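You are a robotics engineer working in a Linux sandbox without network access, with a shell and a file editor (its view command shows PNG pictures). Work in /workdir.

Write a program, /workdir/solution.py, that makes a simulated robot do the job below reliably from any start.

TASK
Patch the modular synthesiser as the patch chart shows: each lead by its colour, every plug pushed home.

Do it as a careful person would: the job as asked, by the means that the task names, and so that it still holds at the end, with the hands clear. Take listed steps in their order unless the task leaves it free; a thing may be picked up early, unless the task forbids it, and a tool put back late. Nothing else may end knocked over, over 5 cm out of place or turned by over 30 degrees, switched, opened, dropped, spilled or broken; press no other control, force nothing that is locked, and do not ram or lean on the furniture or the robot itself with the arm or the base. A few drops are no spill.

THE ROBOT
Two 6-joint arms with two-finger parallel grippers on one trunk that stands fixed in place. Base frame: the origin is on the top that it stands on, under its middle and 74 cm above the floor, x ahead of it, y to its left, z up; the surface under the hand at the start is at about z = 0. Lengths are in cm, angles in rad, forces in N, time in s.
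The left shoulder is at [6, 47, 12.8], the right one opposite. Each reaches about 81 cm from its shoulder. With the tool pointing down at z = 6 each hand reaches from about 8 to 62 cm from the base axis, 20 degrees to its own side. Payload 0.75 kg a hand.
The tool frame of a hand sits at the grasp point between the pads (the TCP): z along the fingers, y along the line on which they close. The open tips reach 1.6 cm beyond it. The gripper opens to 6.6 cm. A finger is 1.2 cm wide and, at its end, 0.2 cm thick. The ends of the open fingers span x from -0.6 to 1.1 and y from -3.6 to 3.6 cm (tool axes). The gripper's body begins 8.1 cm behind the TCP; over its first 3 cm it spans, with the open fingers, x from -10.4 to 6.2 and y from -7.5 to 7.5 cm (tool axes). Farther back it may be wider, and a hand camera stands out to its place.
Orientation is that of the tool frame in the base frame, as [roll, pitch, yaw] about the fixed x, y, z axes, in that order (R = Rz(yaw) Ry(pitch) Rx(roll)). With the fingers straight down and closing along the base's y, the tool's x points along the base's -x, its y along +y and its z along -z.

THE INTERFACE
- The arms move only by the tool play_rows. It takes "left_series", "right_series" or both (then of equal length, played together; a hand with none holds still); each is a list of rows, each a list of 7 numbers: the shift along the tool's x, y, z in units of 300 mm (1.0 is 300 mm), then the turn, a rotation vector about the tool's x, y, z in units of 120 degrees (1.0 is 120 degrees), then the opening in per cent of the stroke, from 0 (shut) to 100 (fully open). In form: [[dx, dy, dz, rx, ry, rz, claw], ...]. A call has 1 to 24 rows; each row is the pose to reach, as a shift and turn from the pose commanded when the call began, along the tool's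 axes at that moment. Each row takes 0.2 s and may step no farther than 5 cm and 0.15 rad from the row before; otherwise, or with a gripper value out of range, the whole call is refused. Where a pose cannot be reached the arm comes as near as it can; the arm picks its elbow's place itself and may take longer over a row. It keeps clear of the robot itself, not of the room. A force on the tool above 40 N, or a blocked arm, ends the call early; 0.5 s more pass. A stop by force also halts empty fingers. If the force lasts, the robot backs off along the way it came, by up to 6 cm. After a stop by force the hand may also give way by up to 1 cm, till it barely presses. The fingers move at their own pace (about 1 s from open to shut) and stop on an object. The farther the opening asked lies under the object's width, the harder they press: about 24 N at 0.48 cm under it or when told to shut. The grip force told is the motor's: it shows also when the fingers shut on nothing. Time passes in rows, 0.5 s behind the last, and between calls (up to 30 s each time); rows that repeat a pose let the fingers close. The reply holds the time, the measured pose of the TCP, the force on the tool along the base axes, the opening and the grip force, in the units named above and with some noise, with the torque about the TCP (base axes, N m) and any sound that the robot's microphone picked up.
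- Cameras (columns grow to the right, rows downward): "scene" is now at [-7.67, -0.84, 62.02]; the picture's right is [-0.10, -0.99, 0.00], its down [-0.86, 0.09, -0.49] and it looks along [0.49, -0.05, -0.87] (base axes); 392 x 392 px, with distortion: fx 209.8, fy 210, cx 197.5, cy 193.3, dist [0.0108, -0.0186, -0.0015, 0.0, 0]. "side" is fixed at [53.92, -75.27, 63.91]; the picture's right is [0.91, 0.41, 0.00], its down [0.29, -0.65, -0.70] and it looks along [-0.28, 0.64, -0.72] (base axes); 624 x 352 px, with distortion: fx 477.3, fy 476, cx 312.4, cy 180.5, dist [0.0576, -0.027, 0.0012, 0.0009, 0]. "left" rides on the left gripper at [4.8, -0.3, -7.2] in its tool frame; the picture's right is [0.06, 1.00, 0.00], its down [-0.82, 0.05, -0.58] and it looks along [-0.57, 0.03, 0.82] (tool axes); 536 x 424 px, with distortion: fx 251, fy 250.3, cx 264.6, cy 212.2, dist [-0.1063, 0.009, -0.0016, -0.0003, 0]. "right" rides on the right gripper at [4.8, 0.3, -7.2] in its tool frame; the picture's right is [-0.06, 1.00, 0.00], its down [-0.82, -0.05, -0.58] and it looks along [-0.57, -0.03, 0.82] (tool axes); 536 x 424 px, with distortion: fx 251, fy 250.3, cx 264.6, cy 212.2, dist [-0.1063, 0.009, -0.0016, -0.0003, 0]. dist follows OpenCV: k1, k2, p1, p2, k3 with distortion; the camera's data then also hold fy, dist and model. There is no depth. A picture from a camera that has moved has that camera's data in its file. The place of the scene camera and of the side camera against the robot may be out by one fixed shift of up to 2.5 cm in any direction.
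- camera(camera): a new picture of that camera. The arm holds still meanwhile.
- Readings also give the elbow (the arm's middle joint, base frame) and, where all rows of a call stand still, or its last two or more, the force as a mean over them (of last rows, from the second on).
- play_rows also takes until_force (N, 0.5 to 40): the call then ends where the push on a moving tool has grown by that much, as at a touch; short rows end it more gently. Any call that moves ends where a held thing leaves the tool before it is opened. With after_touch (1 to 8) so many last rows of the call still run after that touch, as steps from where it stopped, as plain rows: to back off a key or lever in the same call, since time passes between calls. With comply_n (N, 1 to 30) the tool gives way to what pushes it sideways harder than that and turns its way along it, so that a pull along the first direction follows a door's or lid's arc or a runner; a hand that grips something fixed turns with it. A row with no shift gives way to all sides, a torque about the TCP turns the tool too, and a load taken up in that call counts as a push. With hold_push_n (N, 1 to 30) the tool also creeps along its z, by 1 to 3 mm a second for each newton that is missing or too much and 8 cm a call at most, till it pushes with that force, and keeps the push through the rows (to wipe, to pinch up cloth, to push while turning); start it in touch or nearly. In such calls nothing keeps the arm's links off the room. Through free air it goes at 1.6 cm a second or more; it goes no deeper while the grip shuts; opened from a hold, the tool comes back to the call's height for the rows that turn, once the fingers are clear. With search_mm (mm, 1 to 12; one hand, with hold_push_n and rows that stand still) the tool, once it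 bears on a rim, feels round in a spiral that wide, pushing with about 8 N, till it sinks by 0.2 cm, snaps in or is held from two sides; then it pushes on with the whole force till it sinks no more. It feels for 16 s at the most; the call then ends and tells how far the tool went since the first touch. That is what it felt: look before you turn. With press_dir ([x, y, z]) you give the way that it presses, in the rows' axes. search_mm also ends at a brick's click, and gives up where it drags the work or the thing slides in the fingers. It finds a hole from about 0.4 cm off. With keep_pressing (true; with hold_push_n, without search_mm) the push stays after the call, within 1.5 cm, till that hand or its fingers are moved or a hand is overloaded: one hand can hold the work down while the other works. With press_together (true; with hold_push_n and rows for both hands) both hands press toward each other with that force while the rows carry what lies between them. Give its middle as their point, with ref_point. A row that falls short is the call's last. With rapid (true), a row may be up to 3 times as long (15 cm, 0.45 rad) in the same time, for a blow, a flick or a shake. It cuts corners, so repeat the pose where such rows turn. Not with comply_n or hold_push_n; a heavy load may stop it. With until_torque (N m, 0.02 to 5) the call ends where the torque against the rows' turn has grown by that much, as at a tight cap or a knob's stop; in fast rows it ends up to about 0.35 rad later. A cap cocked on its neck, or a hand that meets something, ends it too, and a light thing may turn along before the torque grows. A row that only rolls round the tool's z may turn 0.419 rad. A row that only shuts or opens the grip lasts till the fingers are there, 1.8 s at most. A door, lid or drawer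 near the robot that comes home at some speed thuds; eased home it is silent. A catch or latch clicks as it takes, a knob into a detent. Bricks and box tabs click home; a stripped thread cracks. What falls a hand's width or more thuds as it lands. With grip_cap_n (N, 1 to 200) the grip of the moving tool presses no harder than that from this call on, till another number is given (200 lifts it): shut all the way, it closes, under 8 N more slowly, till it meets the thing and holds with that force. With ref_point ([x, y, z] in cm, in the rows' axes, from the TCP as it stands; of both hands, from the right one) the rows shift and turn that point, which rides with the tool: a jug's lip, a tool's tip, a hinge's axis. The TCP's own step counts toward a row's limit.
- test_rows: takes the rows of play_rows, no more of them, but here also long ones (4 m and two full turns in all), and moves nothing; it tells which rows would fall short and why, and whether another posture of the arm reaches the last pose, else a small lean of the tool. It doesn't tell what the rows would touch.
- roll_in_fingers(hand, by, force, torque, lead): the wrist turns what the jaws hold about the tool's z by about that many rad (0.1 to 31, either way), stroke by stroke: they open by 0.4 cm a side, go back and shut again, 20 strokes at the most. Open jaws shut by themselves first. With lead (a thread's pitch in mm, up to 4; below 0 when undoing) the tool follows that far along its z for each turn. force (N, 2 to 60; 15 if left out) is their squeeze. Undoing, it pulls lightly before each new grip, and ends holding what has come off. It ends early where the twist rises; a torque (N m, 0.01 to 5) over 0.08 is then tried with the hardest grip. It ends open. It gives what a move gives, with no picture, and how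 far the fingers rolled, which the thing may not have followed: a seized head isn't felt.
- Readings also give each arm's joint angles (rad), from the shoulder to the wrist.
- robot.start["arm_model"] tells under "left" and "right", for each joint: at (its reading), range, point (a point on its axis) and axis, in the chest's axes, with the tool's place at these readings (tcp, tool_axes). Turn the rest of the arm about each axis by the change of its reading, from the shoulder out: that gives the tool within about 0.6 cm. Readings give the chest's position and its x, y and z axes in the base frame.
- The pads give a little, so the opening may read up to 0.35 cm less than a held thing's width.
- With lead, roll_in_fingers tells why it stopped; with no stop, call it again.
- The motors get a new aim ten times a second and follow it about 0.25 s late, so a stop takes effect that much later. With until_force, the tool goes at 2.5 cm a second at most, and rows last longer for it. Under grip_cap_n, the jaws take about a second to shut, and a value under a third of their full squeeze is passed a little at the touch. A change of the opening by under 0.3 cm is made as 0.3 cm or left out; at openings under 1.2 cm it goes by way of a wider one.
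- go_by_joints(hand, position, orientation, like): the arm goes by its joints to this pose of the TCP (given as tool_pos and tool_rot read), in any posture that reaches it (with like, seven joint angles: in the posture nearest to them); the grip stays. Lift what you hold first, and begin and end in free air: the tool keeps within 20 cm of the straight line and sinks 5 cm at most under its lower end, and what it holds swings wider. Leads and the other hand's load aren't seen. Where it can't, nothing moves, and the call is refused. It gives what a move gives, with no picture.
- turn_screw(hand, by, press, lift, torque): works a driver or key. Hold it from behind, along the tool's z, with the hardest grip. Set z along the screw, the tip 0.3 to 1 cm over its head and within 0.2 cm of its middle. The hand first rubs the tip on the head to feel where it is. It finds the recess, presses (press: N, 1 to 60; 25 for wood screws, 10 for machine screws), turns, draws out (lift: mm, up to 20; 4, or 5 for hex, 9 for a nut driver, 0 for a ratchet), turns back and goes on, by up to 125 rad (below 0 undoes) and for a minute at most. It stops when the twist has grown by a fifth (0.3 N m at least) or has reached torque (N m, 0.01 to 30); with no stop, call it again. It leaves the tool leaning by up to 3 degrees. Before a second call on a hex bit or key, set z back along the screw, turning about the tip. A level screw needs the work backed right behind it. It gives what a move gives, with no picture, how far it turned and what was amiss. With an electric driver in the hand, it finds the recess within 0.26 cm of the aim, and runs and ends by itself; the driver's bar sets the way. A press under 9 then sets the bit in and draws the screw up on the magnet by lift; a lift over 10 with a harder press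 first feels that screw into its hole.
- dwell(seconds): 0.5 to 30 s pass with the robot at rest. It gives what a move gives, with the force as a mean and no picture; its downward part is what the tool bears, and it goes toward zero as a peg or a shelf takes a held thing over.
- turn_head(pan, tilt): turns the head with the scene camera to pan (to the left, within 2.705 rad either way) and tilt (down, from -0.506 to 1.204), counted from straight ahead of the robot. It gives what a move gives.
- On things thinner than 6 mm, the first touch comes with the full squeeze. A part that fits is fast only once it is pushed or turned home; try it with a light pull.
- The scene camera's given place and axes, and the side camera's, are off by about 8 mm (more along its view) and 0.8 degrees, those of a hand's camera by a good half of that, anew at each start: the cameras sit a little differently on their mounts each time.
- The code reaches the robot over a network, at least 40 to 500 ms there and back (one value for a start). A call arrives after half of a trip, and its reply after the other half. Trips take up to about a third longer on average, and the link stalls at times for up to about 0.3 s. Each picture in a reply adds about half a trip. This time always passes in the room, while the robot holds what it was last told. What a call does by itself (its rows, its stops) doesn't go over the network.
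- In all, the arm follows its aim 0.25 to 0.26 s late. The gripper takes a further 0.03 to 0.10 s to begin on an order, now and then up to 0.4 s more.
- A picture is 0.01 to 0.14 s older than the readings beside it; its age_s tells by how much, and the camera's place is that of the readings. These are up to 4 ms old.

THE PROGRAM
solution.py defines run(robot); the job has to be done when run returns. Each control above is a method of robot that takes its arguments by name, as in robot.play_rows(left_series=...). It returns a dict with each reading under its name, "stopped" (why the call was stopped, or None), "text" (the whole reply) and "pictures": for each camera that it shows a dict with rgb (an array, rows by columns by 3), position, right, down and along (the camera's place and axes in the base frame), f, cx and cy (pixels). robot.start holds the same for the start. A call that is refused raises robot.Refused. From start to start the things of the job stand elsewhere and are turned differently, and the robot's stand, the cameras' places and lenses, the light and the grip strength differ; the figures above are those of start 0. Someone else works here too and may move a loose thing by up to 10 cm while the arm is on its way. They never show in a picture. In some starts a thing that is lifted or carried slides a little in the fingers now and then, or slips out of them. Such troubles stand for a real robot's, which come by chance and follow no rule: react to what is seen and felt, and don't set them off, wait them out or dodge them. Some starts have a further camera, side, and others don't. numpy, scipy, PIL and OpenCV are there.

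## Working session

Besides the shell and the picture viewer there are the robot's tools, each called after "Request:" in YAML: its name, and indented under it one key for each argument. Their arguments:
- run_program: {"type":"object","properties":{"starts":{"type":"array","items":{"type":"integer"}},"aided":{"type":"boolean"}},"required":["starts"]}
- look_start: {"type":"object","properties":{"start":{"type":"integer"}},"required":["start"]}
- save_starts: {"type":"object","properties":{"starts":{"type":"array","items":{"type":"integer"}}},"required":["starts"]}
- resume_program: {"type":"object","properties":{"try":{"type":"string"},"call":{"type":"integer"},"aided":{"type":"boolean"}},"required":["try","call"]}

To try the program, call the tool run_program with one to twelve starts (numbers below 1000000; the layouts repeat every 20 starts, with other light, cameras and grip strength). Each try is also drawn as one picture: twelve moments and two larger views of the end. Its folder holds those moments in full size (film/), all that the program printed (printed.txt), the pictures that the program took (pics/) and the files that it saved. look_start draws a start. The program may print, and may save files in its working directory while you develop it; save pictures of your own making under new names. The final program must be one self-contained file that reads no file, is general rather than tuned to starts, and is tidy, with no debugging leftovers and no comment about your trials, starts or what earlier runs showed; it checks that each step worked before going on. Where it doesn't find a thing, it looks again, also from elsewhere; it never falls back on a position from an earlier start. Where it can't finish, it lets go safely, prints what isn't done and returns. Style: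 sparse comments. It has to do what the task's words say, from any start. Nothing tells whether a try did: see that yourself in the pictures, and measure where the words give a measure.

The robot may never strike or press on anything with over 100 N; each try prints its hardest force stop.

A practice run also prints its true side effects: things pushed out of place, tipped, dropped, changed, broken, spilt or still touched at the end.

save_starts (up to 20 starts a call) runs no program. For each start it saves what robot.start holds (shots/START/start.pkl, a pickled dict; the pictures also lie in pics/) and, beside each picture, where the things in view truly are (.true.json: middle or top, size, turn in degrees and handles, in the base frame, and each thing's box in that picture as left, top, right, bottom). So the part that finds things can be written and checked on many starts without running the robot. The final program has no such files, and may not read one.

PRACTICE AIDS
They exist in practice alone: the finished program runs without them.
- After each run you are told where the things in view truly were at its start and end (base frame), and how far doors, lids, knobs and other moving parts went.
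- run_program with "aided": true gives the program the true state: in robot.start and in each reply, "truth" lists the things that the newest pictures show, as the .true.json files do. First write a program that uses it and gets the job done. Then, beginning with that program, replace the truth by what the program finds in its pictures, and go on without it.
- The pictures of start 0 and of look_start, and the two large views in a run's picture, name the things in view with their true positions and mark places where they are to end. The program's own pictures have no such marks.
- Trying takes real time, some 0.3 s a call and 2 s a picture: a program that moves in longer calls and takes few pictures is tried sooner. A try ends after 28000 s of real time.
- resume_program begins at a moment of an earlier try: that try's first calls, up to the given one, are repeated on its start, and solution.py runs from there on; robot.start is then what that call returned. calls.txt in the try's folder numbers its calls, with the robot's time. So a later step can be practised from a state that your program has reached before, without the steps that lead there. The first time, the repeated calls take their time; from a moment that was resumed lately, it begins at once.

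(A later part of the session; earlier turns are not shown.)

```bash
cd /workdir && cat s0_math.py s1_vision.py
```

```text
"""Patches the modular synthesiser as its chart shows.

One hand lifts a lead by a plug, each hand takes a plug as it hangs tip down, and the
two hand cameras guide the plugs into their jacks.  Lengths in cm; headings in degrees.
"""
import cv2
import numpy as np
from scipy.spatial.transform import Rotation

UP = np.array([0.0, 0.0, 1.0])


class Setback(Exception):
    """A step did not work."""


class DeadEnd(Setback):
    """A step did not work, and is not worth repeating now."""


def unit(v):
    return v / (np.linalg.norm(v, axis=-1, keepdims=True) + 1e-12)


def turn(rotvec):
    return Rotation.from_rotvec(rotvec).as_matrix()


def turn_of(R):
    return Rotation.from_matrix(R).as_rotvec()


def turn_onto(a, b):
    w = np.cross(a, b)
    return turn(unit(w) * np.arctan2(np.linalg.norm(w), a @ b))


def yawed(degrees):
    return turn(np.radians(degrees)[..., None] * UP)


def toward(heading):
    return yawed(heading)[..., 0]


def heading_of(v):
    return np.degrees(np.arctan2(v[1], v[0]))


def degrees_between(a, b):
    return np.degrees(np.arccos(np.clip(unit(a) @ unit(b), -1, 1)))


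def tool_axes(heading, lean):
    """Fingers leaning from straight down toward the heading, the camera behind them."""
    h, t = toward(heading), np.radians(lean)
    z, x = np.sin(t) * h - np.cos(t) * UP, -np.cos(t) * h - np.sin(t) * UP
    return np.c_[x, np.cross(z, x), z]


class Pose:
    def __init__(self, p, R):
        self.p, self.R = np.array(p, float), np.array(R, float)

    def __matmul__(self, other):
        if isinstance(other, Pose):
            return Pose(self @ other.p, self.R @ other.R)
        return np.asarray(other) @ self.R.T + self.p

    def inv(self):
        return Pose(-self.R.T @ self.p, self.R.T)

    def moved(self, shift):
        return Pose(self.p + shift, self.R)

    def blend(self, other, k):
        return Pose(self.p + k * (other.p - self.p), self.R @ turn(k * turn_of(self.R.T @ other.R)))

    def gap(self, other):
        return np.linalg.norm(other.p - self.p), np.linalg.norm(turn_of(self.R.T @ other.R))


# ---------------------------------------------------------------- pictures

HUES = {'red': -3, 'yellow': -81, 'blue': 125, 'green': -144, 'purple': 59}


def sample(img, px, outside=np.nan):
    flat = np.clip(px, -99, 9999).reshape(-1, 2).astype('f4')
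    n = len(flat)
    flat = np.r_[flat, np.zeros((-n % 1024, 2), 'f4')].reshape(-1, 1024, 2)
    out = cv2.remap(img, flat, None, cv2.INTER_LINEAR, borderMode=cv2.BORDER_CONSTANT, borderValue=(outside,) * 4)
    return out.reshape((-1,) + img.shape[2:])[:n].reshape(px.shape[:-1] + img.shape[2:])


class Picture:
    def __init__(self, data):
        self.data = data
        axes = np.c_[data['right'], data['down'], data['along']]
        self.pose = Pose(data['position'], Rotation.from_matrix(axes).as_matrix())
        self.rgb = cv2.GaussianBlur(data['rgb'].astype('f4'), (0, 0), 0.7)
        self.log = np.log(self.rgb * np.float32([0.94, 1, 1.14]) + 12)
        self.chroma = cv2.GaussianBlur(self.log[..., [0, 2]] - self.log[..., [1]], (0, 0), 0.6)
        self.vivid = np.linalg.norm(self.chroma, axis=2)
        self.grey = np.log(self.rgb.mean(2) + 25)
        self.plain = self.grey.copy()
        self.plain[cv2.dilate((self.vivid > 0.45).astype('u1'), np.ones((5, 5))) > 0] = np.nan
        self.masks = {}

    def pixels(self, X):
        """Pixels of points that are given in the camera's own frame."""
        d = self.data
        z = np.maximum(X[..., 2], 1e-3)
        x, y = X[..., 0] / z, X[..., 1] / z
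        r2 = np.minimum(x * x + y * y, 3.0)
        k1, k2, p1, p2, k3 = d['dist']
        f = 1 + r2 * (k1 + r2 * (k2 + r2 * k3))
        return np.stack([(x * f + 2 * p1 * x * y + p2 * (r2 + 2 * x * x)) * d['f'] + d['cx'],
                         (y * f + p1 * (r2 + 2 * y * y) + 2 * p2 * x * y) * d['fy'] + d['cy']], -1)

    def project(self, X, eye):
        return self.pixels((X - eye.p) @ eye.R)

    def ray(self, px, eye):
        d = self.data
        K = np.array([[d['f'], 0, d['cx']], [0, d['fy'], d['cy']], [0, 0, 1]])
        return eye.R @ unit(np.r_[cv2.undistortPoints(np.reshape(px, (1, 1, 2)).astype(float), K, np.array(d['dist'], float))[0, 0], 1])

    def on_level(self, px, eye, height):
        ray = self.ray(px, eye)
        return eye.p + ray * (height - eye.p[2]) / min(ray[2], -0.05)

    def mask(self, colour):
        """How much each pixel looks like the colour, 0 to 1."""
        if colour not in self.masks:
            hue = np.degrees(np.arctan2(self.chroma[..., 1], self.chroma[..., 0]))
            off = np.abs((hue - HUES[colour] + 180) % 360 - 180)
            need = 0.2 + 0.2 * np.clip(self.rgb.max(2) / 90, 0, 1) * (0.7 if colour == 'blue' else 1)
            self.masks[colour] = (np.clip((self.vivid - need) / 0.2 + 0.5, 0, 1) * np.clip((27 - off) / 10, 0, 1)).astype('f4')
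        return self.masks[colour]

    def screened(self, colour):
        """How much each pixel looks like another lead, which may hide this one."""
        return cv2.dilate(np.max([self.mask(other) for other in HUES if other != colour], 0), np.ones((3, 3)))


def strongest(rise, steps):
    """Place and height of the peak in each row, with a slight liking for the middle."""
    i = np.clip(np.argmax(rise * (1 - 0.4 * (steps / steps[-1]) ** 2), 1), 1, len(steps) - 2)
    a, b, c = (rise[np.arange(len(i)), i + d] for d in (-1, 0, 1))
    return steps[i] + 0.5 * np.clip(0.5 * (c - a) / np.maximum(2 * b - a - c, 1e-6), -1, 1), b


def robust_step(J, off, weight, x, sigma, reach):
    d = np.zeros(len(x))
    for scale in (reach / 2, reach / 3, reach / 4, reach / 4):
        w = weight / (1 + ((off - J @ d) / scale) ** 2) ** 2
        d = np.linalg.solve(J.T @ (J * w[:, None]) + np.diag(sigma ** -2.0), J.T @ (w * off) - x / sigma ** 2)
    return d


def narrow_down(score, sigma, rounds, count):
    """Cross-entropy search around zero; score(xs, k) rates the samples of round k."""
    rng = np.random.default_rng(0)
    x, cov = np.zeros(len(sigma)), np.diag(sigma ** 2)
    for k in range(rounds):
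        xs = rng.multivariate_normal(x, cov, count * (1 if k else 3))
        best = xs[np.argsort(0.5 * ((xs / sigma) ** 2).sum(1) - score(xs, k))[:35]]
        x, cov = best[:12].mean(0), np.cov(best.T) * 1.3
    return x


# ---------------------------------------------------------------- rigid things, by their edges

class Outline:
    """Edge points, their normals toward the lighter side, their tangents and their room to both sides."""

    def __init__(self, rows):
        self.P, self.N, self.T, self.room = (np.array(c, float) for c in zip(*rows))

    @staticmethod
    def line(a, b, normal, room, step):
        a, b = np.array(a, float), np.array(b, float)
        n = max(2, int(np.linalg.norm(b - a) / step))
        return [(a + (b - a) * k, normal, unit(b - a), room) for k in (np.arange(n) + 0.5) / n]

    @staticmethod
    def circle(u, v, r, sign, room, n):
        return [(np.array([u, v, 0]) + r * d, -sign * d, np.cross(UP, d), room) for d in toward(np.arange(n) * 360 / n)]

    def contrast(self, pic, seen, width, every=2):
        use = np.nonzero(self.room >= 0.3)[0][::every]
        step = self.N[use] * np.minimum(self.room[use], width)[:, None]
        d = sample(pic.plain, seen(self.P[use] + step)) - sample(pic.plain, seen(self.P[use] - step))
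        return np.nansum(np.clip(d, -0.5, 0.5), -1)

    def search(self, pic, xs, ys, z, headings, tilt=np.eye(3)):
        """The best of a grid of standing places."""
        places = np.stack(np.meshgrid(xs, ys, z), -1).reshape(-1, 1, 3)
        turns = yawed(headings) @ tilt
        scores = [self.contrast(pic, lambda P: pic.project(P @ R.T + places, pic.pose), 1.2, 4) for R in turns]
        i, j = np.unravel_index(np.argmax(scores), np.shape(scores))
        return Pose(places[j, 0], turns[i])

    def fit(self, pic, eye, shift, swing, depth=10):
        """The camera's pose in the thing's frame, the count of edge points met, and their share."""
        pivot = eye @ [0, 0, depth]
        sigma = np.array([shift] * 3 + [swing] * 3)

        def pose(x):
            Q = turn(x[..., 3:])
            return pivot + x[..., :3] + Q @ (eye.p - pivot), Q @ eye.R

        def seen(x, P):
            p, R = pose(x)
            return pic.pixels((P - p[..., None, :]) @ R)

        x = narrow_down(lambda xs, k: self.contrast(pic, lambda P: seen(xs, P), 1.2 * 0.6 ** k), sigma, 5, 600)
        for reach in (7, 5, 3, 2, 2, 1.5):
            px = seen(x, self.P)
            n = unit(seen(x, self.P + 0.02 * self.T) - px)[:, ::-1] * [1, -1]
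            room = ((seen(x, self.P + self.N * self.room[:, None]) - px) * n).sum(1)
            n *= np.sign(room)[:, None]
            s = np.arange(-reach - 1, reach + 1.1, 0.5)
            profile = sample(pic.plain, px[:, None] + s[None, :, None] * n[:, None])
            rise = profile[:, 4:] - profile[:, :-4]
            shown = np.isfinite(rise).all(1) & (np.abs(room) > 1.2)
            off, height = strongest(np.nan_to_num(rise), s[2:-2])
            weight = shown * np.clip(height / 0.25, 0, 1) ** 2 * (height > 0.04)
            J = np.stack([((seen(x + e, self.P) - px) * n).sum(1) for e in np.eye(6) * 1e-4], 1) * 1e4
            d = robust_step(J, off, weight, x, sigma, reach)
            x = x + d
        met = int(((weight > 0.1) & (np.abs(off - J @ d) < 0.8)).sum())
        return Pose(*pose(x)), met, met / max(shown.sum(), 1)


MODULES, PITCH, JACK_ROWS, PANEL_HEIGHT = 6, 5.08, (0.1, -4.1), 5.0


def jack_point(jack):
    return np.array([(jack[0] - 2.5) * PITCH, JACK_ROWS[jack[1]], 0.0])


def panel_outline():
    rows = []
    for i in range(MODULES):
        u, sign = (i - 2.5) * PITCH, (1 if i % 2 else -1)
        if i < MODULES - 1:
            rows += Outline.line([u + PITCH / 2, -6.3, 0], [u + PITCH / 2, 6.3, 0], [sign, 0, 0], 1.2, 0.4)
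        for v in (-6.4, 6.4) if sign < 0 else ():
            rows += Outline.line([u - 1.9, v, 0], [u + 1.9, v, 0], [0, -np.sign(v), 0], 0.8, 0.25)
        for v in JACK_ROWS:
            rows += Outline.circle(u, v, 0.7, sign, 0.35, 20) + Outline.circle(u, v, 0.23, -1, 0.15, 8)
        rows += [(P + [0, 0, 0.15 * (sign > 0)], *rest) for P, *rest in Outline.circle(u, 3.2, 0.9, sign, 0.45, 24)[12:]]
        for du in (-2.1, 2.1):
            rows += Outline.circle(u + du, 6.03, 0.21, sign, 0.12, 6) + Outline.circle(u + du, -6.03, 0.21, sign, 0.12, 6)
    return Outline(rows)


SHEET = np.array([[-21, 0, 0], [21, 0, 0], [21, 29.7, 0], [-21, 29.7, 0]])
SHEET_TILT = turn([np.radians(59), 0, 0])


def on_chart(point):
    """Where the chart draws a point of the panel."""
    return 1.266 * np.array(point) + [0, 18.47, 0]


def chart_outline():
    rows = []
    for a, b in zip(SHEET, np.roll(SHEET, -1, 0)):
        rows += Outline.line(a, b, np.cross(UP, unit(b - a)), 1.0, 0.8)
    for i in range(MODULES):
        u = (i - 2.5) * PITCH
        rows += Outline.circle(*on_chart([u, 3.2, 0])[:2], 1.1, 1 if i % 2 else -1, 0.6, 12)
        for side in (-1, 1) if i % 2 else ():
            edge = u + side * PITCH / 2
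            rows += Outline.line(on_chart([edge, -6.2, 0]), on_chart([edge, 6.2, 0]), [side, 0, 0], 1.2, 0.5)
            rows += Outline.line(on_chart([u - 2, side * 6.35, 0]), on_chart([u + 2, side * 6.35, 0]), [0, side, 0], 0.6, 0.4)
    return Outline(rows)


def finger_outline(width):
    rows = []
    for side in (-1, 1):
        front, back, up_back, ridge, up_ridge = (FINGER + [0, width / 2, 0]) * [1, side, 1]
        rows += Outline.line(front, back, [0, -side, 0.5], 0.6, 0.05)
        rows += Outline.line(back, up_back, [-1, -side, 0], 0.6, 0.12)
        rows += Outline.line(ridge, up_ridge, [1, 0, 1], 0.6, 0.1)
    return Outline(rows)


FINGER = np.array([[1.0, 0, 1.6], [-0.07, 0, 1.6], [-0.59, 0, -1.4], [1.04, 0.09, 1.25], [1.24, 1.37, -0.46]])
PANEL, CHART = panel_outline(), chart_outline()


def read_chart(pic, eye):
    """The leads in the legend's order, each with its two jacks; None unless all five are plain to see."""
    dot = np.r_[np.zeros((1, 3)), 0.4 * toward(np.arange(0, 360, 45))]

    def colour_at(point):
        shares = {colour: sample(pic.mask(colour), pic.project(point + dot, eye), 0).mean() for colour in HUES}
        best = max(shares, key=shares.get)
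        return best if shares[best] > 0.5 else None

    marks = {(i, row): colour_at(on_chart(jack_point((i, row)))) for i in range(MODULES) for row in (0, 1)}
    legend = [colour_at(np.array([-17.3, 8.8 - 1.84 * k, 0])) for k in range(len(HUES))]
    order = legend if set(legend) == set(HUES) else HUES
    patch = {colour: [jack for jack in marks if marks[jack] == colour] for colour in order}
    return patch if all(len(jacks) == 2 for jacks in patch.values()) else None


def lead_places(pic, colour, chart):
    """Places on the table where the picture shows thin things of the colour, the likeliest first."""
    mask = pic.mask(colour).copy()
    cv2.fillConvexPoly(mask, pic.project(chart @ SHEET, pic.pose).round().astype('i4'), 0)
    grid = np.stack(np.meshgrid(np.arange(-8, 72, 1 / 3), np.arange(-56, 56, 1 / 3), 0.5), -1)[:, :, 0]
    top = sample(mask, pic.project(grid, pic.pose), 0)
    bulky = cv2.morphologyEx((top > 0.3).astype('u1'), cv2.MORPH_OPEN, np.ones((8, 8)))
    top[cv2.dilate(bulky, np.ones((13, 13))) > 0] *= 0.02
    heat = cv2.GaussianBlur(top, (0, 0), 5) * np.where(np.abs(grid[..., 1]) < 45, 1, 0.05)
    places = []
    while heat.max() > 0.008 and len(places) < 3:
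        places.append(grid[np.unravel_index(heat.argmax(), heat.shape)])
        heat[np.linalg.norm(grid - places[-1], axis=2) < 9] = 0
    return places
```

```bash
cd /workdir && cat s2_plug.py s3_arm.py s4_room.py
```

```text
# ---------------------------------------------------------------- plugs, by their silhouettes
# A plug's pose has its origin on the body's front face and its z toward the tip.

PIN, BODY, RELIEF, RADIUS = 1.4, 2.6, 1.0, 0.5
EDGE_BIAS = 0.45


def plug_profile():
    """Rows of height, radius, side, angle on the front rim (0 for flanks) and whether it is coloured."""
    rows = []
    for side in (-1, 1):
        rows += [(z, RADIUS, side, 0, 1) for z in np.linspace(-0.12, 0.1 - BODY, 14)]
        rows += [(-BODY - k * RELIEF, 0.41 - 0.15 * k, side, 0, 1) for k in np.linspace(0.15, 0.9, 5)]
        rows += [(z - BODY - RELIEF, 0.18, side, 0, 1) for z in (-0.2, -0.4)]
        rows += [(0, RADIUS, side, a, 1) for a in (0.5, 0.65, 0.8, 0.95)]
        rows += [(z, 0.175, side, 0, 0) for z in np.linspace(0.3, 0.95, 5)]
    return np.array(rows).T


PLUG_Z, PLUG_R, PLUG_SIDE, PLUG_RIM, PLUG_DYED = plug_profile()


def plug_at(middle, axis):
    axis = unit(axis)
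    side = unit(np.cross(axis, np.eye(3)[np.argmin(np.abs(axis))]))
    return Pose(middle + axis * BODY / 2, np.c_[side, np.cross(axis, side), axis])


def middle_of(plug):
    return plug @ [0, 0, -BODY / 2]


def silhouette(face, axis, eye):
    """Points of the outline as seen from the eye, and their outward normals."""
    face, axis = face[..., None, :], axis[..., None, :]
    ahead = ((eye.p - face) * axis).sum(-1)
    aside = eye.p - face - ahead[..., None] * axis
    graze = np.arccos(np.clip(PLUG_R / np.linalg.norm(aside, axis=-1), 0, 1))
    angle = (PLUG_SIDE * np.where(PLUG_RIM == 0, graze, np.where(ahead < 0, PLUG_RIM, np.pi - PLUG_RIM)))[..., None]
    radial = np.cos(angle) * unit(aside) + np.sin(angle) * np.cross(axis, unit(aside))
    return face + PLUG_Z[:, None] * axis + PLUG_R[:, None] * radial, np.where(PLUG_RIM[:, None] == 0, radial, axis)


def fit_plug(colour, views, guess, shift, swing, floor=None):
    """The plug's pose near the guess and, for each (picture, eye), the share of its outline that was met."""
    sigma = np.r_[np.broadcast_to(shift, 3), np.broadcast_to(swing, 2)].astype(float)
    dyed = PLUG_DYED > 0
    views = [(pic, eye, np.dstack([pic.mask(colour), 1 - pic.screened(colour)])) for pic, eye in views]

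    def place(x):
        axis = unit(guess.R[:, 2] + x[..., 3:] @ guess.R[:, :2].T)
        return middle_of(guess) + x[..., :3] @ guess.R.T + axis * BODY / 2, axis

    def contrast(xs, k):
        total, width = 0, max(0.5 * 0.65 ** k, 0.1)
        for pic, eye, layers in views:
            P, N = (a[:, dyed] for a in silhouette(*place(xs), eye))
            inner = sample(layers, pic.project(P - N * np.minimum(width, PLUG_R[dyed, None]), eye), 0)
            outer = sample(layers, pic.project(P + N * width, eye), 0)
            clear = np.minimum(inner, outer)[..., 1]
            total = total + ((inner - outer)[..., 0] * clear + 0.4 * (1 - clear)).sum(1)
        return total

    x = narrow_down(contrast, sigma, 6, 400)
    for reach in (4, 3, 2, 1.5, 1.5):
        parts, shown = [], []
        for pic, eye, layers in views:
            P, N = silhouette(*place(x), eye)
            px = pic.project(P, eye)
            n = unit(pic.project(P + 0.02 * N, eye) - px)
            s = np.arange(-reach - 1, reach + 1.1, 0.5)
            line = px[:, None] + s[None, :, None] * n[:, None]
            tint, clear = np.moveaxis(sample(layers, line, 0), 2, 0)
            weight = dyed * np.clip(2 * (tint[:, 0] - tint[:, -1]) - 0.5, 0, 1)
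            if reach > 2:
                off, _ = strongest(tint[:, :-4] - tint[:, 4:], s[2:-2])
            else:
                rgb = np.nan_to_num(sample(pic.rgb, line))
                off, height = strongest(np.linalg.norm(rgb[:, 4:] - rgb[:, :-4], axis=2), s[2:-2])
                weight = np.where(dyed, weight, 0.5 * (floor is None or P[:, 2] > floor)) * np.clip(height / 30, 0, 1)
            off = off + EDGE_BIAS
            J = np.stack([((pic.project(silhouette(*place(x + e), eye)[0], eye) - px) * n).sum(1) for e in np.eye(5) * 1e-4], 1)
            parts.append((J * 1e4, off, weight * 2 * clear.min(1)))
            shown.append(max(clear.min(1)[dyed].mean(), 0.7))
        d = robust_step(*(np.concatenate(c) for c in zip(*parts)), x, sigma, reach + 1)
        x = x + d
    face, axis = place(x)
    shares = [((w > 0.3) & (np.abs(off - J @ d) < 1))[dyed].mean() / part for (J, off, w), part in zip(parts, shown)]
    return Pose(face, turn_onto(guess.R[:, 2], axis) @ guess.R), shares


def thick_spots(pic, colour, radius):
    """Middles and ends, in pixels, of the colour's patches that hold a disc of this radius."""
    depth = cv2.distanceTransform((pic.mask(colour) > 0.5).astype('u1'), cv2.DIST_L2, 5)
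    count, labels = cv2.connectedComponents((depth > radius).astype('u1'))
    spots = []
    for k in range(1, count):
        px = np.argwhere(labels == k)[:, ::-1].astype(float)
        if len(px) > 2 * radius:
            along = np.linalg.svd(px - px.mean(0), full_matrices=False)[2][0]
            spots.append((len(px), px.mean(0), px.mean(0) + along * radius))
    return [spot[1:] for spot in sorted(spots, key=lambda spot: -spot[0])]


# ---------------------------------------------------------------- arms

STROKE = 6.6
DEADBAND = np.array([3, 10, 10, 4, 4, 4]) * 1e-3
STIFFNESS = np.array([150, 270, 450, 60, 60, 30]) * 100.0


class Chain:
    """Kinematics of one arm, with the wrist bent down and the upper arm never leaning far back, toward a wall."""

    def __init__(self, start, side):
        model = start['arm_model'][side]
        chest = Pose(start['chest position'], np.transpose(start['chest axes']))
        self.used = [i for i, (low, high) in enumerate(model['range']) if high > low]
        self.zero = np.array(model['at'])[self.used]
        self.points = chest @ np.array(model['point'])[self.used]
        self.axes = unit(np.array(model['axis'])[self.used] @ chest.R.T)
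        self.tool = chest @ Pose(model['tcp'], Rotation.from_matrix(np.transpose(model['tool_axes'])).as_matrix())
        self.low, self.high = np.array(model['range'])[self.used].T + [[0.07], [-0.07]]
        self.low[[1, 2, 4]] = -0.2, 0.25, 0.2

    def forward(self, q):
        frame, points, axes = Pose(np.zeros(3), np.eye(3)), [], []
        for point, axis, Q in zip(self.points, self.axes, turn(self.axes * (q - self.zero)[:, None])):
            points.append(frame @ point)
            axes.append(frame.R @ axis)
            frame = frame @ Pose(point - Q @ point, Q)
        tool = frame @ self.tool
        return tool, np.r_[np.cross(axes, tool.p - points).T, np.transpose(axes)]

    def pose(self, q):
        return self.forward(q)[0]

    def solve(self, goal, near):
        for q in (near, self.zero):
            for _ in range(40):
                tool, J = self.forward(q)
                miss = np.r_[goal.p - tool.p, 20 * turn_of(goal.R @ tool.R.T)]
                if np.linalg.norm(miss) < 1e-3:
                    return q
                J[3:] *= 20
                step = np.linalg.solve(J.T @ J + 0.05 * np.eye(6), J.T @ miss)
                q = np.clip(q + step * min(1, 0.4 / np.abs(step).max()), self.low, self.high)
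        return None

    def steer(self, q, place):
        """The angles with the first three changed to bring the tool near the place, and to its height above all."""
        weights = np.array([1, 1, 5])
        for _ in range(6):
            tool, J = self.forward(q)
            J, miss = J[:3, :3] * weights[:, None], (place - tool.p) * weights
            step = np.linalg.solve(J.T @ J + np.eye(3), J.T @ miss)
            kept = np.clip(q[:3] + step, self.low[:3], self.high[:3]) - q[:3]
            free = J * (np.abs(kept - step) < 1e-9)
            step = kept + np.linalg.solve(free.T @ free + np.eye(3), free.T @ (miss - J @ kept))
            q = np.clip(q + np.r_[step, 0, 0, 0], self.low, self.high)
        return q


class Arm:
    def __init__(self, start, side):
        self.side, self.sign = side, 1 if side == 'left' else -1
        self.chain = Chain(start, side)
        self.read(start)
        self.aim, self.sag, self.opening = self.q, np.zeros(6), STROKE
        self.mount = self.tool.inv() @ Picture(start['pictures'][side]).pose
        self.eye, self.eye_quality = self.mount, 0.0
        self.plug = self.panel = self.panel_from = None
        self.upright = False

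    @property
    def holds(self):
        return self.opening == 0 and self.width > 0.1

    def read(self, reply):
        self.tool = Pose(reply[self.side + '_tool_pos'], Rotation.from_euler('xyz', reply[self.side + '_tool_rot']).as_matrix())
        rough = np.array(reply[self.side + '_joint angles'])[self.chain.used]
        exact = self.chain.solve(self.tool, rough)
        self.q = exact if exact is not None and np.abs(exact - rough).max() < 0.05 else rough
        self.width, self.force = reply[self.side + '_width'], np.array(reply[self.side + '_force'])

    def reaches(self, goal):
        return self.chain.solve(goal, self.q) is not None

    def first_reached(self, goals):
        return next(filter(self.reaches, goals), goals[0])

    def joints(self, goal, near=None):
        q = self.chain.solve(goal, self.q if near is None else near)
        if q is None:
            raise Setback(f'the {self.side} hand cannot reach {goal.p.round(1)}')
        return q

    def shifting(self, shift):
        """The change of the joints that shifts the tool by this much."""
        return np.linalg.solve(self.chain.forward(self.q)[1], np.r_[shift, 0, 0, 0])

    def pressing(self, force):
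        """The change of the joints' aims that presses the tool straight down with this force."""
        return -force * self.chain.forward(self.q)[1][2] / STIFFNESS

    def rise(self):
        """A way up on which every joint turns through its play."""
        rise = self.shifting(1.5 * UP)
        return np.where(rise < -1e-4, -1, 1) * np.maximum(np.abs(rise), 4 * DEADBAND)

    def path(self, *goals):
        """Joint angles that take the tool through the goals, as nearly along straight lines as they can."""
        path, here = [self.q], self.tool
        for goal in goals:
            q = self.joints(goal, path[-1])
            count = int(max(here.gap(goal)[0] / 3, np.abs(q - path[-1]).max() / 0.15)) + 2
            between = zip(np.linspace(path[-1], q, count)[1:-1], np.linspace(here.p, goal.p, count)[1:-1])
            path, here = path + [self.chain.steer(*point) for point in between] + [q], goal

    def aims(self, path):
        """The path with the lead that the joints need against their weight and friction."""
        way = path[-1] - path[-2]
        lead = np.where(np.abs(way) > 5e-4, self.sag + DEADBAND * np.sign(way), self.aim - self.q)
        return path + np.linspace(self.aim - self.q, lead, len(path))

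    def progress(self, path, speed):
        """How many rows it takes to each point of the path."""
        poses = [self.chain.pose(q) for q in path]
        gaps = np.array([a.gap(b) for a, b in zip(poses, poses[1:])])
        return np.r_[0, np.cumsum((gaps / [speed, 0.135]).max(1) + 1e-6)]

    def spaced(self, path, speed, shares):
        rows = self.progress(path, speed)
        return np.transpose([np.interp(shares * rows[-1], rows, column) for column in path.T])


class Rig:
    def __init__(self, robot):
        self.robot, self.snaps = robot, 0
        self.left, self.right = self.arms = Arm(robot.start, 'left'), Arm(robot.start, 'right')

    def other(self, arm):
        return self.right if arm is self.left else self.left

    def read(self, reply):
        for arm in self.arms:
            arm.read(reply)
        self.listen(reply)

    def listen(self, reply):
        self.snaps += any(line.startswith('heard') and 'snap' in line for line in reply.get('text', '').splitlines())

    def play(self, aims, **options):
        """Sends rows of joint aims, as many for each arm."""
        for first in range(0, len(next(iter(aims.values()))), 24):
            series = {}
            for arm, rows in aims.items():
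                back = arm.chain.pose(arm.aim).inv()
                steps = [back @ arm.chain.pose(q) for q in rows[first:first + 24]]
                series[arm.side + '_series'] = [
                    np.r_[s.p / 30, turn_of(s.R) / np.radians(120), 100 * arm.opening / STROKE].tolist() for s in steps]
            try:
                reply = self.robot.play_rows(**series, **options)
            except self.robot.Refused as refusal:
                raise Setback(f'a move was refused: {refusal}')
            self.read(reply)
            cut_short = reply['stopped'] or 'out of reach' in reply['text']
            for arm, rows in aims.items():
                arm.aim = arm.q if cut_short else rows[:first + 24][-1]
            trace_play(self, aims, reply)  #dev
            if reply['stopped'] and 'until_force' in options:
                return
            if cut_short:
                raise Setback(f"a move was cut short: {reply['stopped'] or 'out of reach'}")

    def follow(self, paths, speed=4.5, free=True, **options):
        """Eases the arms along their paths together, at no more than speed cm a row."""
        aims = {arm: arm.aims(path) for arm, path in paths.items()}
        t = np.linspace(0, 1, int(1.5 * max(arm.progress(rows, speed)[-1] for arm, rows in aims.items())) + 3)[1:]
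        t = np.r_[t * t * (3 - 2 * t), 1]
        self.play({arm: arm.spaced(rows, speed, t) for arm, rows in aims.items()}, **options)
        for arm, path in paths.items() if free else ():
            arm.sag = np.clip(arm.sag + 0.6 * (path[-1] - arm.q), -0.04, 0.04)

    def follow_apart(self, paths, speed):
        """Moves the hands together, or one after the other where they would come too near."""
        if len(paths) == 1 or all(arm.holds for arm in paths):
            return self.follow(paths, speed)
        a, b = paths
        A, B = ([arm.chain.pose(q) for q in arm.spaced(paths[arm], speed, np.linspace(0, 1, 12))] for arm in paths)
        orders = [([paths], zip(A, B)),
                  ([{a: paths[a]}, {b: paths[b]}], zip(A + A[-1:] * 12, B[:1] * 12 + B)),
                  ([{b: paths[b]}, {a: paths[a]}], zip(A[:1] * 12 + A, B + B[-1:] * 12))]
        for stage in max(orders, key=lambda order: min(3, *(hands_apart(*pair) for pair in order[1])))[0]:
            self.follow(stage, speed)

    def go(self, arm, *goals, **options):
        self.follow({arm: arm.path(*goals)}, **options)

    def move(self, goals, speed=3.5):
        self.follow_apart({arm: arm.path(goal) for arm, goal in goals.items()}, speed)

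    def nudge(self, arm, change):
        self.play({arm: arm.aim + np.outer([0.5, 1], change)})

    def relax(self, arm):
        self.nudge(arm, arm.q + arm.sag - arm.aim)

    def stir(self, arm, radius):
        """Circles the aim sideways, as one wiggles a plug that sticks."""
        circle = radius * toward(np.arange(0, 421, 60)) * np.c_[[0.6, 1, 1, 1, 1, 1, 1, 0]]
        self.play({arm: [arm.aim + arm.shifting(shift) for shift in circle]})

    def lower_onto(self, arm, goal):
        """Comes down with every joint turning one way only, so that friction lets each be corrected."""
        q, rise = arm.joints(goal), arm.rise()
        aims = q + arm.sag - DEADBAND * np.sign(rise) + np.outer([1.1, 0.9, 0.7, 0.5], rise)
        self.play({arm: np.r_[np.linspace(arm.aim, aims[0], int(np.abs(aims[0] - arm.aim).max() / 0.04) + 3)[1:], aims]})
        for k in (0.25, 0):
            self.nudge(arm, q + k * rise - arm.q)
        note('lowered', arm.tool.p - goal.p)  #dev

    def grip(self, arm, opening):
        arm.opening = opening
        self.play({arm: [arm.aim] * 3})

    def wait(self, seconds):
        self.read(self.robot.dwell(seconds=seconds))

    def look(self, arm):
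        reply = self.robot.camera(camera=arm.side)
        self.listen(reply)
        pic = Picture(reply['pictures'][arm.side])
        pic.tool = pic.pose @ arm.mount.inv()
        pic.pose = pic.tool @ arm.eye
        trace_look(self, arm, pic)  #dev
        return pic

    def survey(self):
        return Picture(self.robot.camera(camera='scene')['pictures']['scene'])


# ---------------------------------------------------------------- where things stand

HAND_BOXES = np.array([[[-0.3, -1.7, -1.5], [1.1, 1.7, 1.6]], [[-0.7, -2.7, -5], [1.4, 2.7, -1.5]],
                       [[-3, -4.5, -6.2], [3, 4.5, -5]], [[-3, -7.5, -9], [3, 7.5, -6.2]],
                       [[3, -2.1, -10], [6.2, 2.1, -7.5]], [[-10.4, -2.2, -12], [-3, 2.2, -9.3]],
                       [[-3.5, -3.5, -20], [3.5, 3.5, -9]]])
HAND = np.concatenate([np.stack(np.meshgrid(*np.linspace(low, high, 3).T), -1).reshape(-1, 3) for low, high in HAND_BOXES])
MAST = np.array([[min(-0.18 * (z - 12), 0), 0, z] for z in range(4, 50, 4)])


def box_distance(points, low, high):
    outside = np.maximum(low - points, points - high)
    return (np.linalg.norm(np.maximum(outside, 0), axis=-1) + np.minimum(outside.max(-1), 0)).min()


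def hand_distance(tool, points):
    return box_distance((tool.inv() @ points)[:, None], HAND_BOXES[:, 0], HAND_BOXES[:, 1])


def hands_apart(a, b):
    return min(hand_distance(a, b @ HAND), hand_distance(b, a @ HAND))


def level(pose):
    return Pose(np.r_[pose.p[:2], PANEL_HEIGHT], yawed(heading_of(pose.R[:, 0])))


class Room:
    """The synthesiser and the chart in the base frame; the plugs that stand in jacks, and those of them that are home."""

    def __init__(self):
        self.synth = self.chart = None
        self.scene_shift = np.zeros(3)
        self.plugs, self.home = {}, set()

    def ahead(self):
        return heading_of(self.synth.R[:, 1])

    def locate_synth(self, pic, swing=0.015):
        rough = PANEL.search(pic, np.arange(10, 60), np.arange(-25, 26), PANEL_HEIGHT, np.arange(-150, -29, 4))
        eye, met, share = PANEL.fit(pic, rough.inv() @ pic.pose, 1.2, swing, np.linalg.norm(rough.p - pic.pose.p))
        note('synth', met, share, (pic.pose @ eye.inv()).p)  #dev
        if met < 80 or share < (0.7 if self.plugs else 0.5):
            return None
        self.synth = level(pic.pose @ eye.inv())
        return pic.pose @ eye.inv()

    def locate_chart(self, scene):
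        rough = CHART.search(scene, np.arange(33, 70, 1.5), np.arange(-33, 33, 1.5), 0, np.arange(-130, -49, 5), SHEET_TILT)
        eye, met, share = CHART.fit(scene, rough.inv() @ scene.pose, 1.5, 0.05, 75)
        note('chart', met, share, (scene.pose @ eye.inv()).p)  #dev
        if met > 200 and share > 0.5:
            self.chart = scene.pose @ eye.inv()

    def align_scene(self, seen, pics):
        """Takes the scene camera's fixed shift from where the hand cameras see the synthesiser."""
        places = []
        for pic in pics:
            eye, met, share = PANEL.fit(pic, self.synth.inv() @ pic.pose, 1.6, 0.045, 25)
            if met > 150 and share > 0.5:
                places.append(pic.pose.p - self.synth.R @ eye.p)
        if places:
            self.synth = level(Pose(np.mean(places, 0), self.synth.R))
            self.scene_shift = self.scene_shift + self.synth.p - seen.p
        note('aligned', places, self.scene_shift)  #dev
        return bool(places)

    def floor_at(self, point):
        """The height of the synthesiser's panel or of the table, whichever lies under the point."""
        return PANEL_HEIGHT * (np.abs(self.synth.inv() @ point)[:2] < [16.5, 7.2]).all()

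    def resting_point(self, pic, px):
        on_panel = pic.on_level(px, pic.pose, PANEL_HEIGHT + RADIUS)
        return on_panel if self.floor_at(on_panel) else pic.on_level(px, pic.pose, RADIUS)

    def standing(self, heights, without=None, colours=HUES):
        """Points at these heights over the seated plugs."""
        jacks = [jack for jack, colour in self.plugs.items() if jack != without and colour in colours]
        points = [jack_point(jack) + z * UP for jack in jacks for z in heights]
        return self.synth @ np.reshape(points or [0, 0, -99], (-1, 3))

    def cables(self):
        """Points along the seated plugs and the arches between them."""
        tops = [(3 * jack_point(a) + jack_point(b)) / 4 + 11 * UP for a in self.plugs for b in self.plugs
                if a != b and self.plugs[a] == self.plugs[b]]
        return np.r_[self.standing((3, 6, 9)), self.synth @ np.reshape(tops, (-1, 3))]

    def gaps(self, tool):
        """The hand's distances from the synthesiser, its knobs, the chart, the mast and the sides of the work space."""
        points = tool @ HAND
        low = points[points[:, 2] < 11]
        return np.array([box_distance(self.synth.inv() @ points, [-16.5, -7.2, -9], [16.5, 7.2, -0.6]),
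                         box_distance(self.synth.inv() @ points, [-13.7, 2.3, -9], [13.7, 4.3, 1.4]),
                         box_distance(self.chart.inv() @ points, [-21, -9, -15], [21, 29.7, 0]),
                         min(hand_distance(tool, MAST[:2]) - 4.5, hand_distance(tool, MAST[2:]) - 2),
                         min(55 - np.abs(points[:, 1]).max(), 46 - np.abs(low[:, 1]).max(initial=0))])

    def crowding(self, tool):
        gaps = np.r_[self.gaps(tool), hand_distance(tool, self.cables())]
        return (np.maximum(3 - gaps, 0) ** 2) @ [1, 1, 1, 1, 0.3, 0.5]
```

```bash
cd /workdir && cat ly.py; python3 ly.py 025 | head -80; cat n.sh; ls runs/025_start48
```

```text
exec(open('dev2.py').read())
import re
np.set_printoptions(precision=1,sign=' ')
num=lambda s:np.array([float(x) for x in re.findall(r'-?\d+\.?\d*',s)])
for d in sorted(sum([glob.glob(f'runs/{r}*') for r in sys.argv[1:]],[])):
    looks={e['pic']:e for e in pickle.load(open(d+'/log.pkl','rb')) if 'look' in e}; seen=set(); out=[]
    for l in open(d+'/notes.txt'):
        l=l.replace('np.float64','')
        if '] lying' not in l and '] closer' not in l: continue
        k=int(l.split('] ')[0].split(' p')[1]); v=num(l.split('] ',1)[1])
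        if k in seen or v[6:].max()<.7 or np.abs(v[:2]).max()>65: continue
        seen.add(k); P=np.array([t['centre'] for t in looks[k]['truth'] if 'plug' in t['name'] and t['centre'][2]<2] or [[99,99,99]])
        c=v[:3]+v[3:6]*.2; e=(c-P)[:,:2]; e=e[np.linalg.norm(e,axis=1).argmin()]; T=Pose(*looks[k]['tool'])
        if 'lying' in l: out.append(f"\n{d[-2:]} p{k} {looks[k]['look'][0]} tool {T.p} {degrees_between(T.R[:,2],-UP):.0f} err {e}")
        else: out.append(f' {np.linalg.norm(e):.1f}')
    print(''.join(out[:18]),end='')

46 p7 l tool [  2.   19.1  14.9] 16 err [ 0.2 -0.4] 0.2 0.1
46 p47 r tool [ 25.  -27.9  16.7] 29 err [-0.3 -0. ] 0.0 0.0
46 p84 l tool [ 31.4  27.3  14.9] 0 err [-0.1 -0.2] 0.1 0.1
46 p113 r tool [ 34.7 -33.   16. ] 15 err [-0.2  0. ] 0.1 0.0
46 p162 l tool [ 44.7  13.4  14.5] 1 err [ 0.2 -0.3] 0.1 0.2
47 p7 l tool [ 13.1  20.4  16.1] 15 err [-0.6 -0.6] 0.6 0.6
47 p34 r tool [  5.1 -13.9  15.1] 1 err [ 0.6 -0.1] 0.1 0.3
47 p62 l tool [ 27.2  32.3  16.3] 30 err [-0.  -0.4] 0.5 0.4
47 p89 r tool [ 27.8 -31.5  15.8] 15 err [-0.4 -0.3] 0.1 0.0
47 p118 l tool [ 36.8  20.5  14.9] 0 err [ 0.  -0.5] 0.4 0.3
48 p7 l tool [  8.4  16.4  14.8] 1 err [ 0.9  0.4] 0.6 0.6
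48 p40 r tool [ -8.4 -22.8  14.8] 31 err [ 5.2  1.1]
48 p43 r tool [ -8.5 -22.7  14.9] 31 err [ 5.1  1.1]
48 p46 r tool [ -8.4 -22.8  14.9] 31 err [ 5.3  1.1]
48 p50 r tool [ -8.5 -22.7  15. ] 31 err [ 4.9  1.1]
48 p53 r tool [ -8.6 -22.7  15.2] 31 err [ 5.1  1.1]
48 p56 r tool [ -8.6 -22.7  14.9] 31 err [ 5.1  1. ]
48 p60 r tool [ -8.3 -22.9  15.1] 31 err [ 5.2  1.1]
48 p63 r tool [ -8.5 -22.7  15.1] 31 err [ 5.1  1.1]
48 p66 r tool [ -8.4 -22.8  14.9] 31 err [ 5.   1.1]
48 p70 l tool [ 25.6  26.9  16. ] 15 err [ 0.1  0.6] 0.5 0.4
48 p101 r tool [ 31.7 -30.5  16.4] 14 err [-0.  -1.5] 0.5 0.3
49 p7 l tool [  7.4  14.4  14.9] 1 err [ 0.7  1.1] 0.8 0.7
49 p37 r tool [ 26.1 -25.8  16.1] 15 err [-0.9  1.2] 0.7 0.5
49 p71 l tool [-5.8 27.2 15.2] 31 err [ 4.2  0.8] 0.4 0.3
49 p101 r tool [ 29.9 -35.5  16. ] 15 err [-0.8  1.3] 0.7 0.4
49 p130 l tool [ 41.2  16.4  14.8] 0 err [ 0.2  1.2] 0.5 0.4
50 p7 l tool [  4.7  17.1  14.7] 1 err [ 0.2 -0.4] 0.4 0.4
50 p37 r tool [ 19.9 -19.2  15.2] 1 err [ 1.6 -0.4] 0.5 0.2
50 p73 l tool [ 33.8  37.2  15.8] 15 err [ 0.2  0.6] 0.3 0.1
50 p103 r tool [ 27.9 -27.2  15.9] 15 err [ 0.2 -0.9] 0.4 0.2
50 p135 l tool [ 37.9  24.3  15.1] 0 err [ 0.6  0.3] 0.6 0.2
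51 p7 l tool [-7.9 24.2 15. ] 31 err [-2.2 -4.3]
51 p10 l tool [-8.  24.2 15.1] 31 err [-1.6 -0.8] 1.2 1.0
51 p48 r tool [ 10.6 -10.2  14.5] 1 err [ 1.1 -0.1] 0.6 0.3
51 p82 l tool [ 34.2  33.   15.7] 15 err [ 0.7 -0.2] 0.4 0.3
51 p113 r tool [ 25.2 -30.8  16.5] 30 err [ 0.1 -0.5] 0.3 0.2
51 p145 l tool [ 36.9  23.6  15.1] 0 err [ 1.6 -1.2] 0.5 0.4
52 p7 l tool [ 20.2  19.6  14.8] 1 err [ 0.   0.3] 0.4 0.2
52 p34 r tool [ -3.  -20.4  15. ] 16 err [-2.3 -0.8] 1.2 0.6
52 p62 l tool [ 36.9  29.8  14.9] 0 err [-0.2  0.3] 0.3 0.2
52 p93 r tool [ 23.5 -28.9  15.6] 15 err [-1.8 -0.2] 0.6 0.4
52 p125 l tool [ 42.   17.1  15. ] 0 err [ 0.1  0.3] 0.2 0.1
53 p7 l tool [ 22.1  22.6  15.6] 15 err [-1.3  0.4] 0.6 0.3
53 p40 r tool [ 12.6 -16.2  14.9] 1 err [-0.  -1.2] 1.7 1.5
53 p66 r tool [-11.  -19.4  15.2] 1 err [-1.4  2.8] 2.4 2.3
53 p106 l tool [ 12.5  14.8  14.9] 1 err [-0.4  1.5] 0.6 0.5
53 p147 l tool [ 24.6  28.7  16. ] 15 err [-1.1  0.2] 0.6 0.4
53 p184 r tool [ 27.7 -30.8  16. ] 15 err [ 0.6  0.9] 0.7 0.7
54 p7 l tool [ 24.8  22.3  15.9] 15 err [-0.6 -1.4] 1.1 0.9
54 p34 r tool [ 15.5 -22.6  15.7] 14 err [ 0.1  0.3] 0.1 0.2
54 p64 l tool [ 31.   30.8  15. ] 0 err [-0.1 -1.2] 0.9 0.6
54 p93 r tool [ 22.2 -31.6  16.2] 30 err [-0.4  0.4] 0.4 0.3
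54 p122 l tool [ 28.5   9.1  14.8] 15 err [-0.4 -2.9] 0.7 0.5
55 p7 l tool [  9.7  13.   15. ] 1 err [-0.2 -0.5] 0.4 0.4
55 p46 r tool [  7.3 -17.9  14.9] 1 err [ 0.7 -0.3] 0.5 0.2
55 p85 l tool [ 25.   25.7  15.8] 15 err [-0.2 -0.2] 0.2 0.2
55 p114 r tool [ 28.7 -31.4  16.4] 30 err [-0.  -0.7] 0.2 0.2
55 p143 l tool [ 35.3  21.8  15.4] 1 err [ 0.7 -0.4] 0.3 0.2
56 p7 l tool [ 17.1  21.4  15.8] 15 err [ 0.8  0. ] 0.5 0.3
56 p34 r tool [  9.  -16.1  14.9] 1 err [-0.   0.9] 0.8 0.8
56 p61 l tool [ 31.4  27.5  14.8] 0 err [ 0.4  0.1] 0.4 0.2
56 p90 r tool [ 26.2 -30.1  16.5] 30 err [-0.1  0.7] 0.6 0.4
56 p120 l tool [ 38.   20.   15.1] 0 err [ 0.9 -0.1] 0.5 0.2
61 p7 l tool [ 24.5  21.8  15. ] 1 err [-2.1 -1.9] 1.4 0.9
61 p38 r tool [-13.1 -22.4  15. ] 31 err [-2.7 -2.7] 1.0 0.6
61 p85 l tool [ 28.9  26.2  15. ] 1 err [-1.9 -2.9] 1.1 0.7
61 p114 r tool [ 33.  -29.8  14.8] 0 err [-1.4  0.6] 0.7 0.5
61 p163 l tool [ 40.8  17.8  14.9] 0 err [-1.3 -2.4] 0.9 0.6#!/bin/bash
# n.sh [run] [grep pattern] : condensed notes
d=$(ls -td runs/*|head -1); [ "$1" != last ] && d=$(ls -td runs/$1*|head -1)
grep -v '^  ' $d/notes.txt | grep -E "${2:-.}" | sed 's/np.float64//g; s/  */ /g; s/\[ /[/g' | cut -c1-${W:-200}
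calls.txt
film
film.png
log.pkl
notes.txt
pics
printed.txt
solution.py
state_116.pkl
state_125.pkl
state_133.pkl
state_143.pkl
state_151.pkl
state_159.pkl
state_169.pkl
state_177.pkl
state_18.pkl
state_185.pkl
state_195.pkl
state_206.pkl
state_226.pkl
state_230.pkl
state_243.pkl
state_247.pkl
state_272.pkl
state_275.pkl
state_297.pkl
state_308.pkl
state_326.pkl
state_330.pkl
state_345.pkl
state_349.pkl
state_37.pkl
state_380.pkl
state_383.pkl
state_405.pkl
state_41.pkl
state_416.pkl
state_436.pkl
state_440.pkl
state_455.pkl
state_459.pkl
state_478.pkl
state_480.pkl
state_506.pkl
state_511.pkl
state_519.pkl
state_527.pkl
state_537.pkl
state_545.pkl
state_553.pkl
state_56.pkl
state_60.pkl
state_86.pkl
state_89.pkl
```

```bash
cd /workdir && cat t18.py; python3 t18.py 025_start53; python3 t18.py 025_start55; cat devhooks.py
```

```text
exec(open('dev2.py').read())
r=sys.argv[1]; last={}
for e in runlog(r):
    if 'truth' in e:
        for t in e['truth']:
            if 'plug' in t['name'] and len(sys.argv)<3: continue
            k=t['name']; v=(tuple(t['centre']),t.get('turn'))
            if 'plug' in k or 'lead' in k: continue
            if k not in last or np.abs(np.array(v[0])-last[k][0]).max()>0.15:
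                if k in last or 'synth' in k: print(e['call'],e['pic'],k,v,t.get('tilt'))
                last[k]=v
1 1 modular synthesiser ((36.6, -3.4, 3.1), None) 0
129 43 modular synthesiser ((33.0, -0.7, 3.1), None) 0
1 1 modular synthesiser ((35.7, -3.9, 3.1), None) 0
21 10 modular synthesiser ((35.0, -4.3, 3.1), None) 0


import pickle, time, os, traceback
np.set_printoptions(precision=2, suppress=True, linewidth=220)
LOG = []
NOTES = open('notes.txt', 'w')
NOW = dict(t=0, calls=0, pics=0, truth=[])


def note(*a):
    print(f"[{NOW['calls']} p{NOW['pics']}]", *[round(x, 2) if isinstance(x, float) else x for x in a], file=NOTES, flush=True)


def trace_play(rig, aims, reply):
    for arm in aims:
        LOG.append(dict(call=NOW['calls'], side=arm.side, aim=arm.aim, q=arm.q, force=arm.force, width=arm.width, sag=arm.sag,
                        mean=reply.get(arm.side + '_mean force'), moment=reply[arm.side + '_moment'], p=arm.tool.p, R=arm.tool.R))
    extra = [l for l in reply['text'].split('\n') if not l.startswith(('left_', 'right_', 'chest', 'head', 't:', 'left joints', 'right joints'))]
    if extra:
        note('TEXT', extra)


def trace_look(rig, arm, pic):
    pic.number = NOW['pics']
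    LOG.append(dict(call=NOW['calls'], pic=NOW['pics'], look=arm.side, eye=(pic.pose.p, pic.pose.R), tool=(pic.tool.p, pic.tool.R), truth=NOW['truth']))


def mark(pic, px, colour=(0, 255, 0)):
    LOG.append(dict(pic=getattr(pic, 'number', 0), marks=(px.astype('f4'), colour)))


def mark_plug(pic, eye, plug):
    mark(pic, pic.project(np.r_[silhouette(plug.p, plug.R[:, 2], eye)[0], [plug @ [0, 0, PIN]]], eye), (255, 255, 0))


def true_plugs(colour):
    return [(t['centre'], t['tilt']) for t in NOW['truth'] if t['name'] == colour + ' plug']


class Counted:
    def __init__(self, robot):
        self.r, self.start, self.Refused = robot, robot.start, robot.Refused

    def __getattr__(self, name):
        def call(**kw):
            o = getattr(self.r, name)(**kw)
            NOW['calls'] += 1
            NOW['pics'] += name == 'camera'
            NOW['t'] = o.get('t', NOW['t'])
            if o.get('truth') and name == 'camera':
                NOW['truth'] = o['truth']
            return o
        return call


def checkpoint(job, label):
    robot, job.rig.robot = job.rig.robot, None
    scene = job.scene
    with open(f"state_{NOW['calls']}.pkl", 'wb') as f:
        P = pickle.Pickler(f)
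        P.dump(flatten(job, {}))
    job.rig.robot = robot
    note('CHECKPOINT', label, 't', NOW['t'])


def flatten(o, seen):
    if isinstance(o, Picture):
        return {'__pic': {**o.data, 'position': o.pose.p}}
    if type(o).__name__ in ('Pose', 'Arm', 'Chain', 'Rig', 'Job', 'Room'):
        if id(o) not in seen:
            seen[id(o)] = d = {'__cls': type(o).__name__}
            d.update({k: flatten(v, seen) for k, v in vars(o).items()})
        return seen[id(o)]
    if isinstance(o, (list, tuple)):
        return type(o)(flatten(v, seen) for v in o)
    if isinstance(o, dict):
        return {k: flatten(v, seen) for k, v in o.items()}
    return o


def inflate(o, seen):
    if isinstance(o, dict) and '__pic' in o:
        return Picture(o['__pic'])
    if isinstance(o, dict) and '__cls' in o:
        if id(o) not in seen:
            seen[id(o)] = x = object.__new__(globals()[o['__cls']])
            x.__dict__.update({k: inflate(v, seen) for k, v in o.items() if k != '__cls'})
        return seen[id(o)]
    if isinstance(o, (list, tuple)):
        return type(o)(inflate(v, seen) for v in o)
    if isinstance(o, dict):
        return {k: inflate(v, seen) for k, v in o.items()}
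    return o


real_run = globals().get('run')


def run(robot):
    robot = Counted(robot)
    t0 = time.time()
    try:
        if 'STATE' in globals():
            import base64
            NOW['calls'] = STATE[0]
            job = inflate(pickle.loads(base64.b64decode(STATE[1])), {})
            job.rig.robot = robot
            resumed(job)
        else:
            (globals().get('experiment') or real_run)(robot)
    except Exception:
        note(traceback.format_exc())
        print(traceback.format_exc().splitlines()[-1])
    finally:
        note('t', NOW['t'], 'real time', time.time() - t0, 'cpu', time.process_time())
        pickle.dump(LOG, open('log.pkl', 'wb'))
DEV_PATIENCE = 14


def count_setback():
    NOW['setbacks'] = NOW.get('setbacks', 0) + 1
    if NOW['setbacks'] > DEV_PATIENCE:
        raise RuntimeError('too many setbacks')
```

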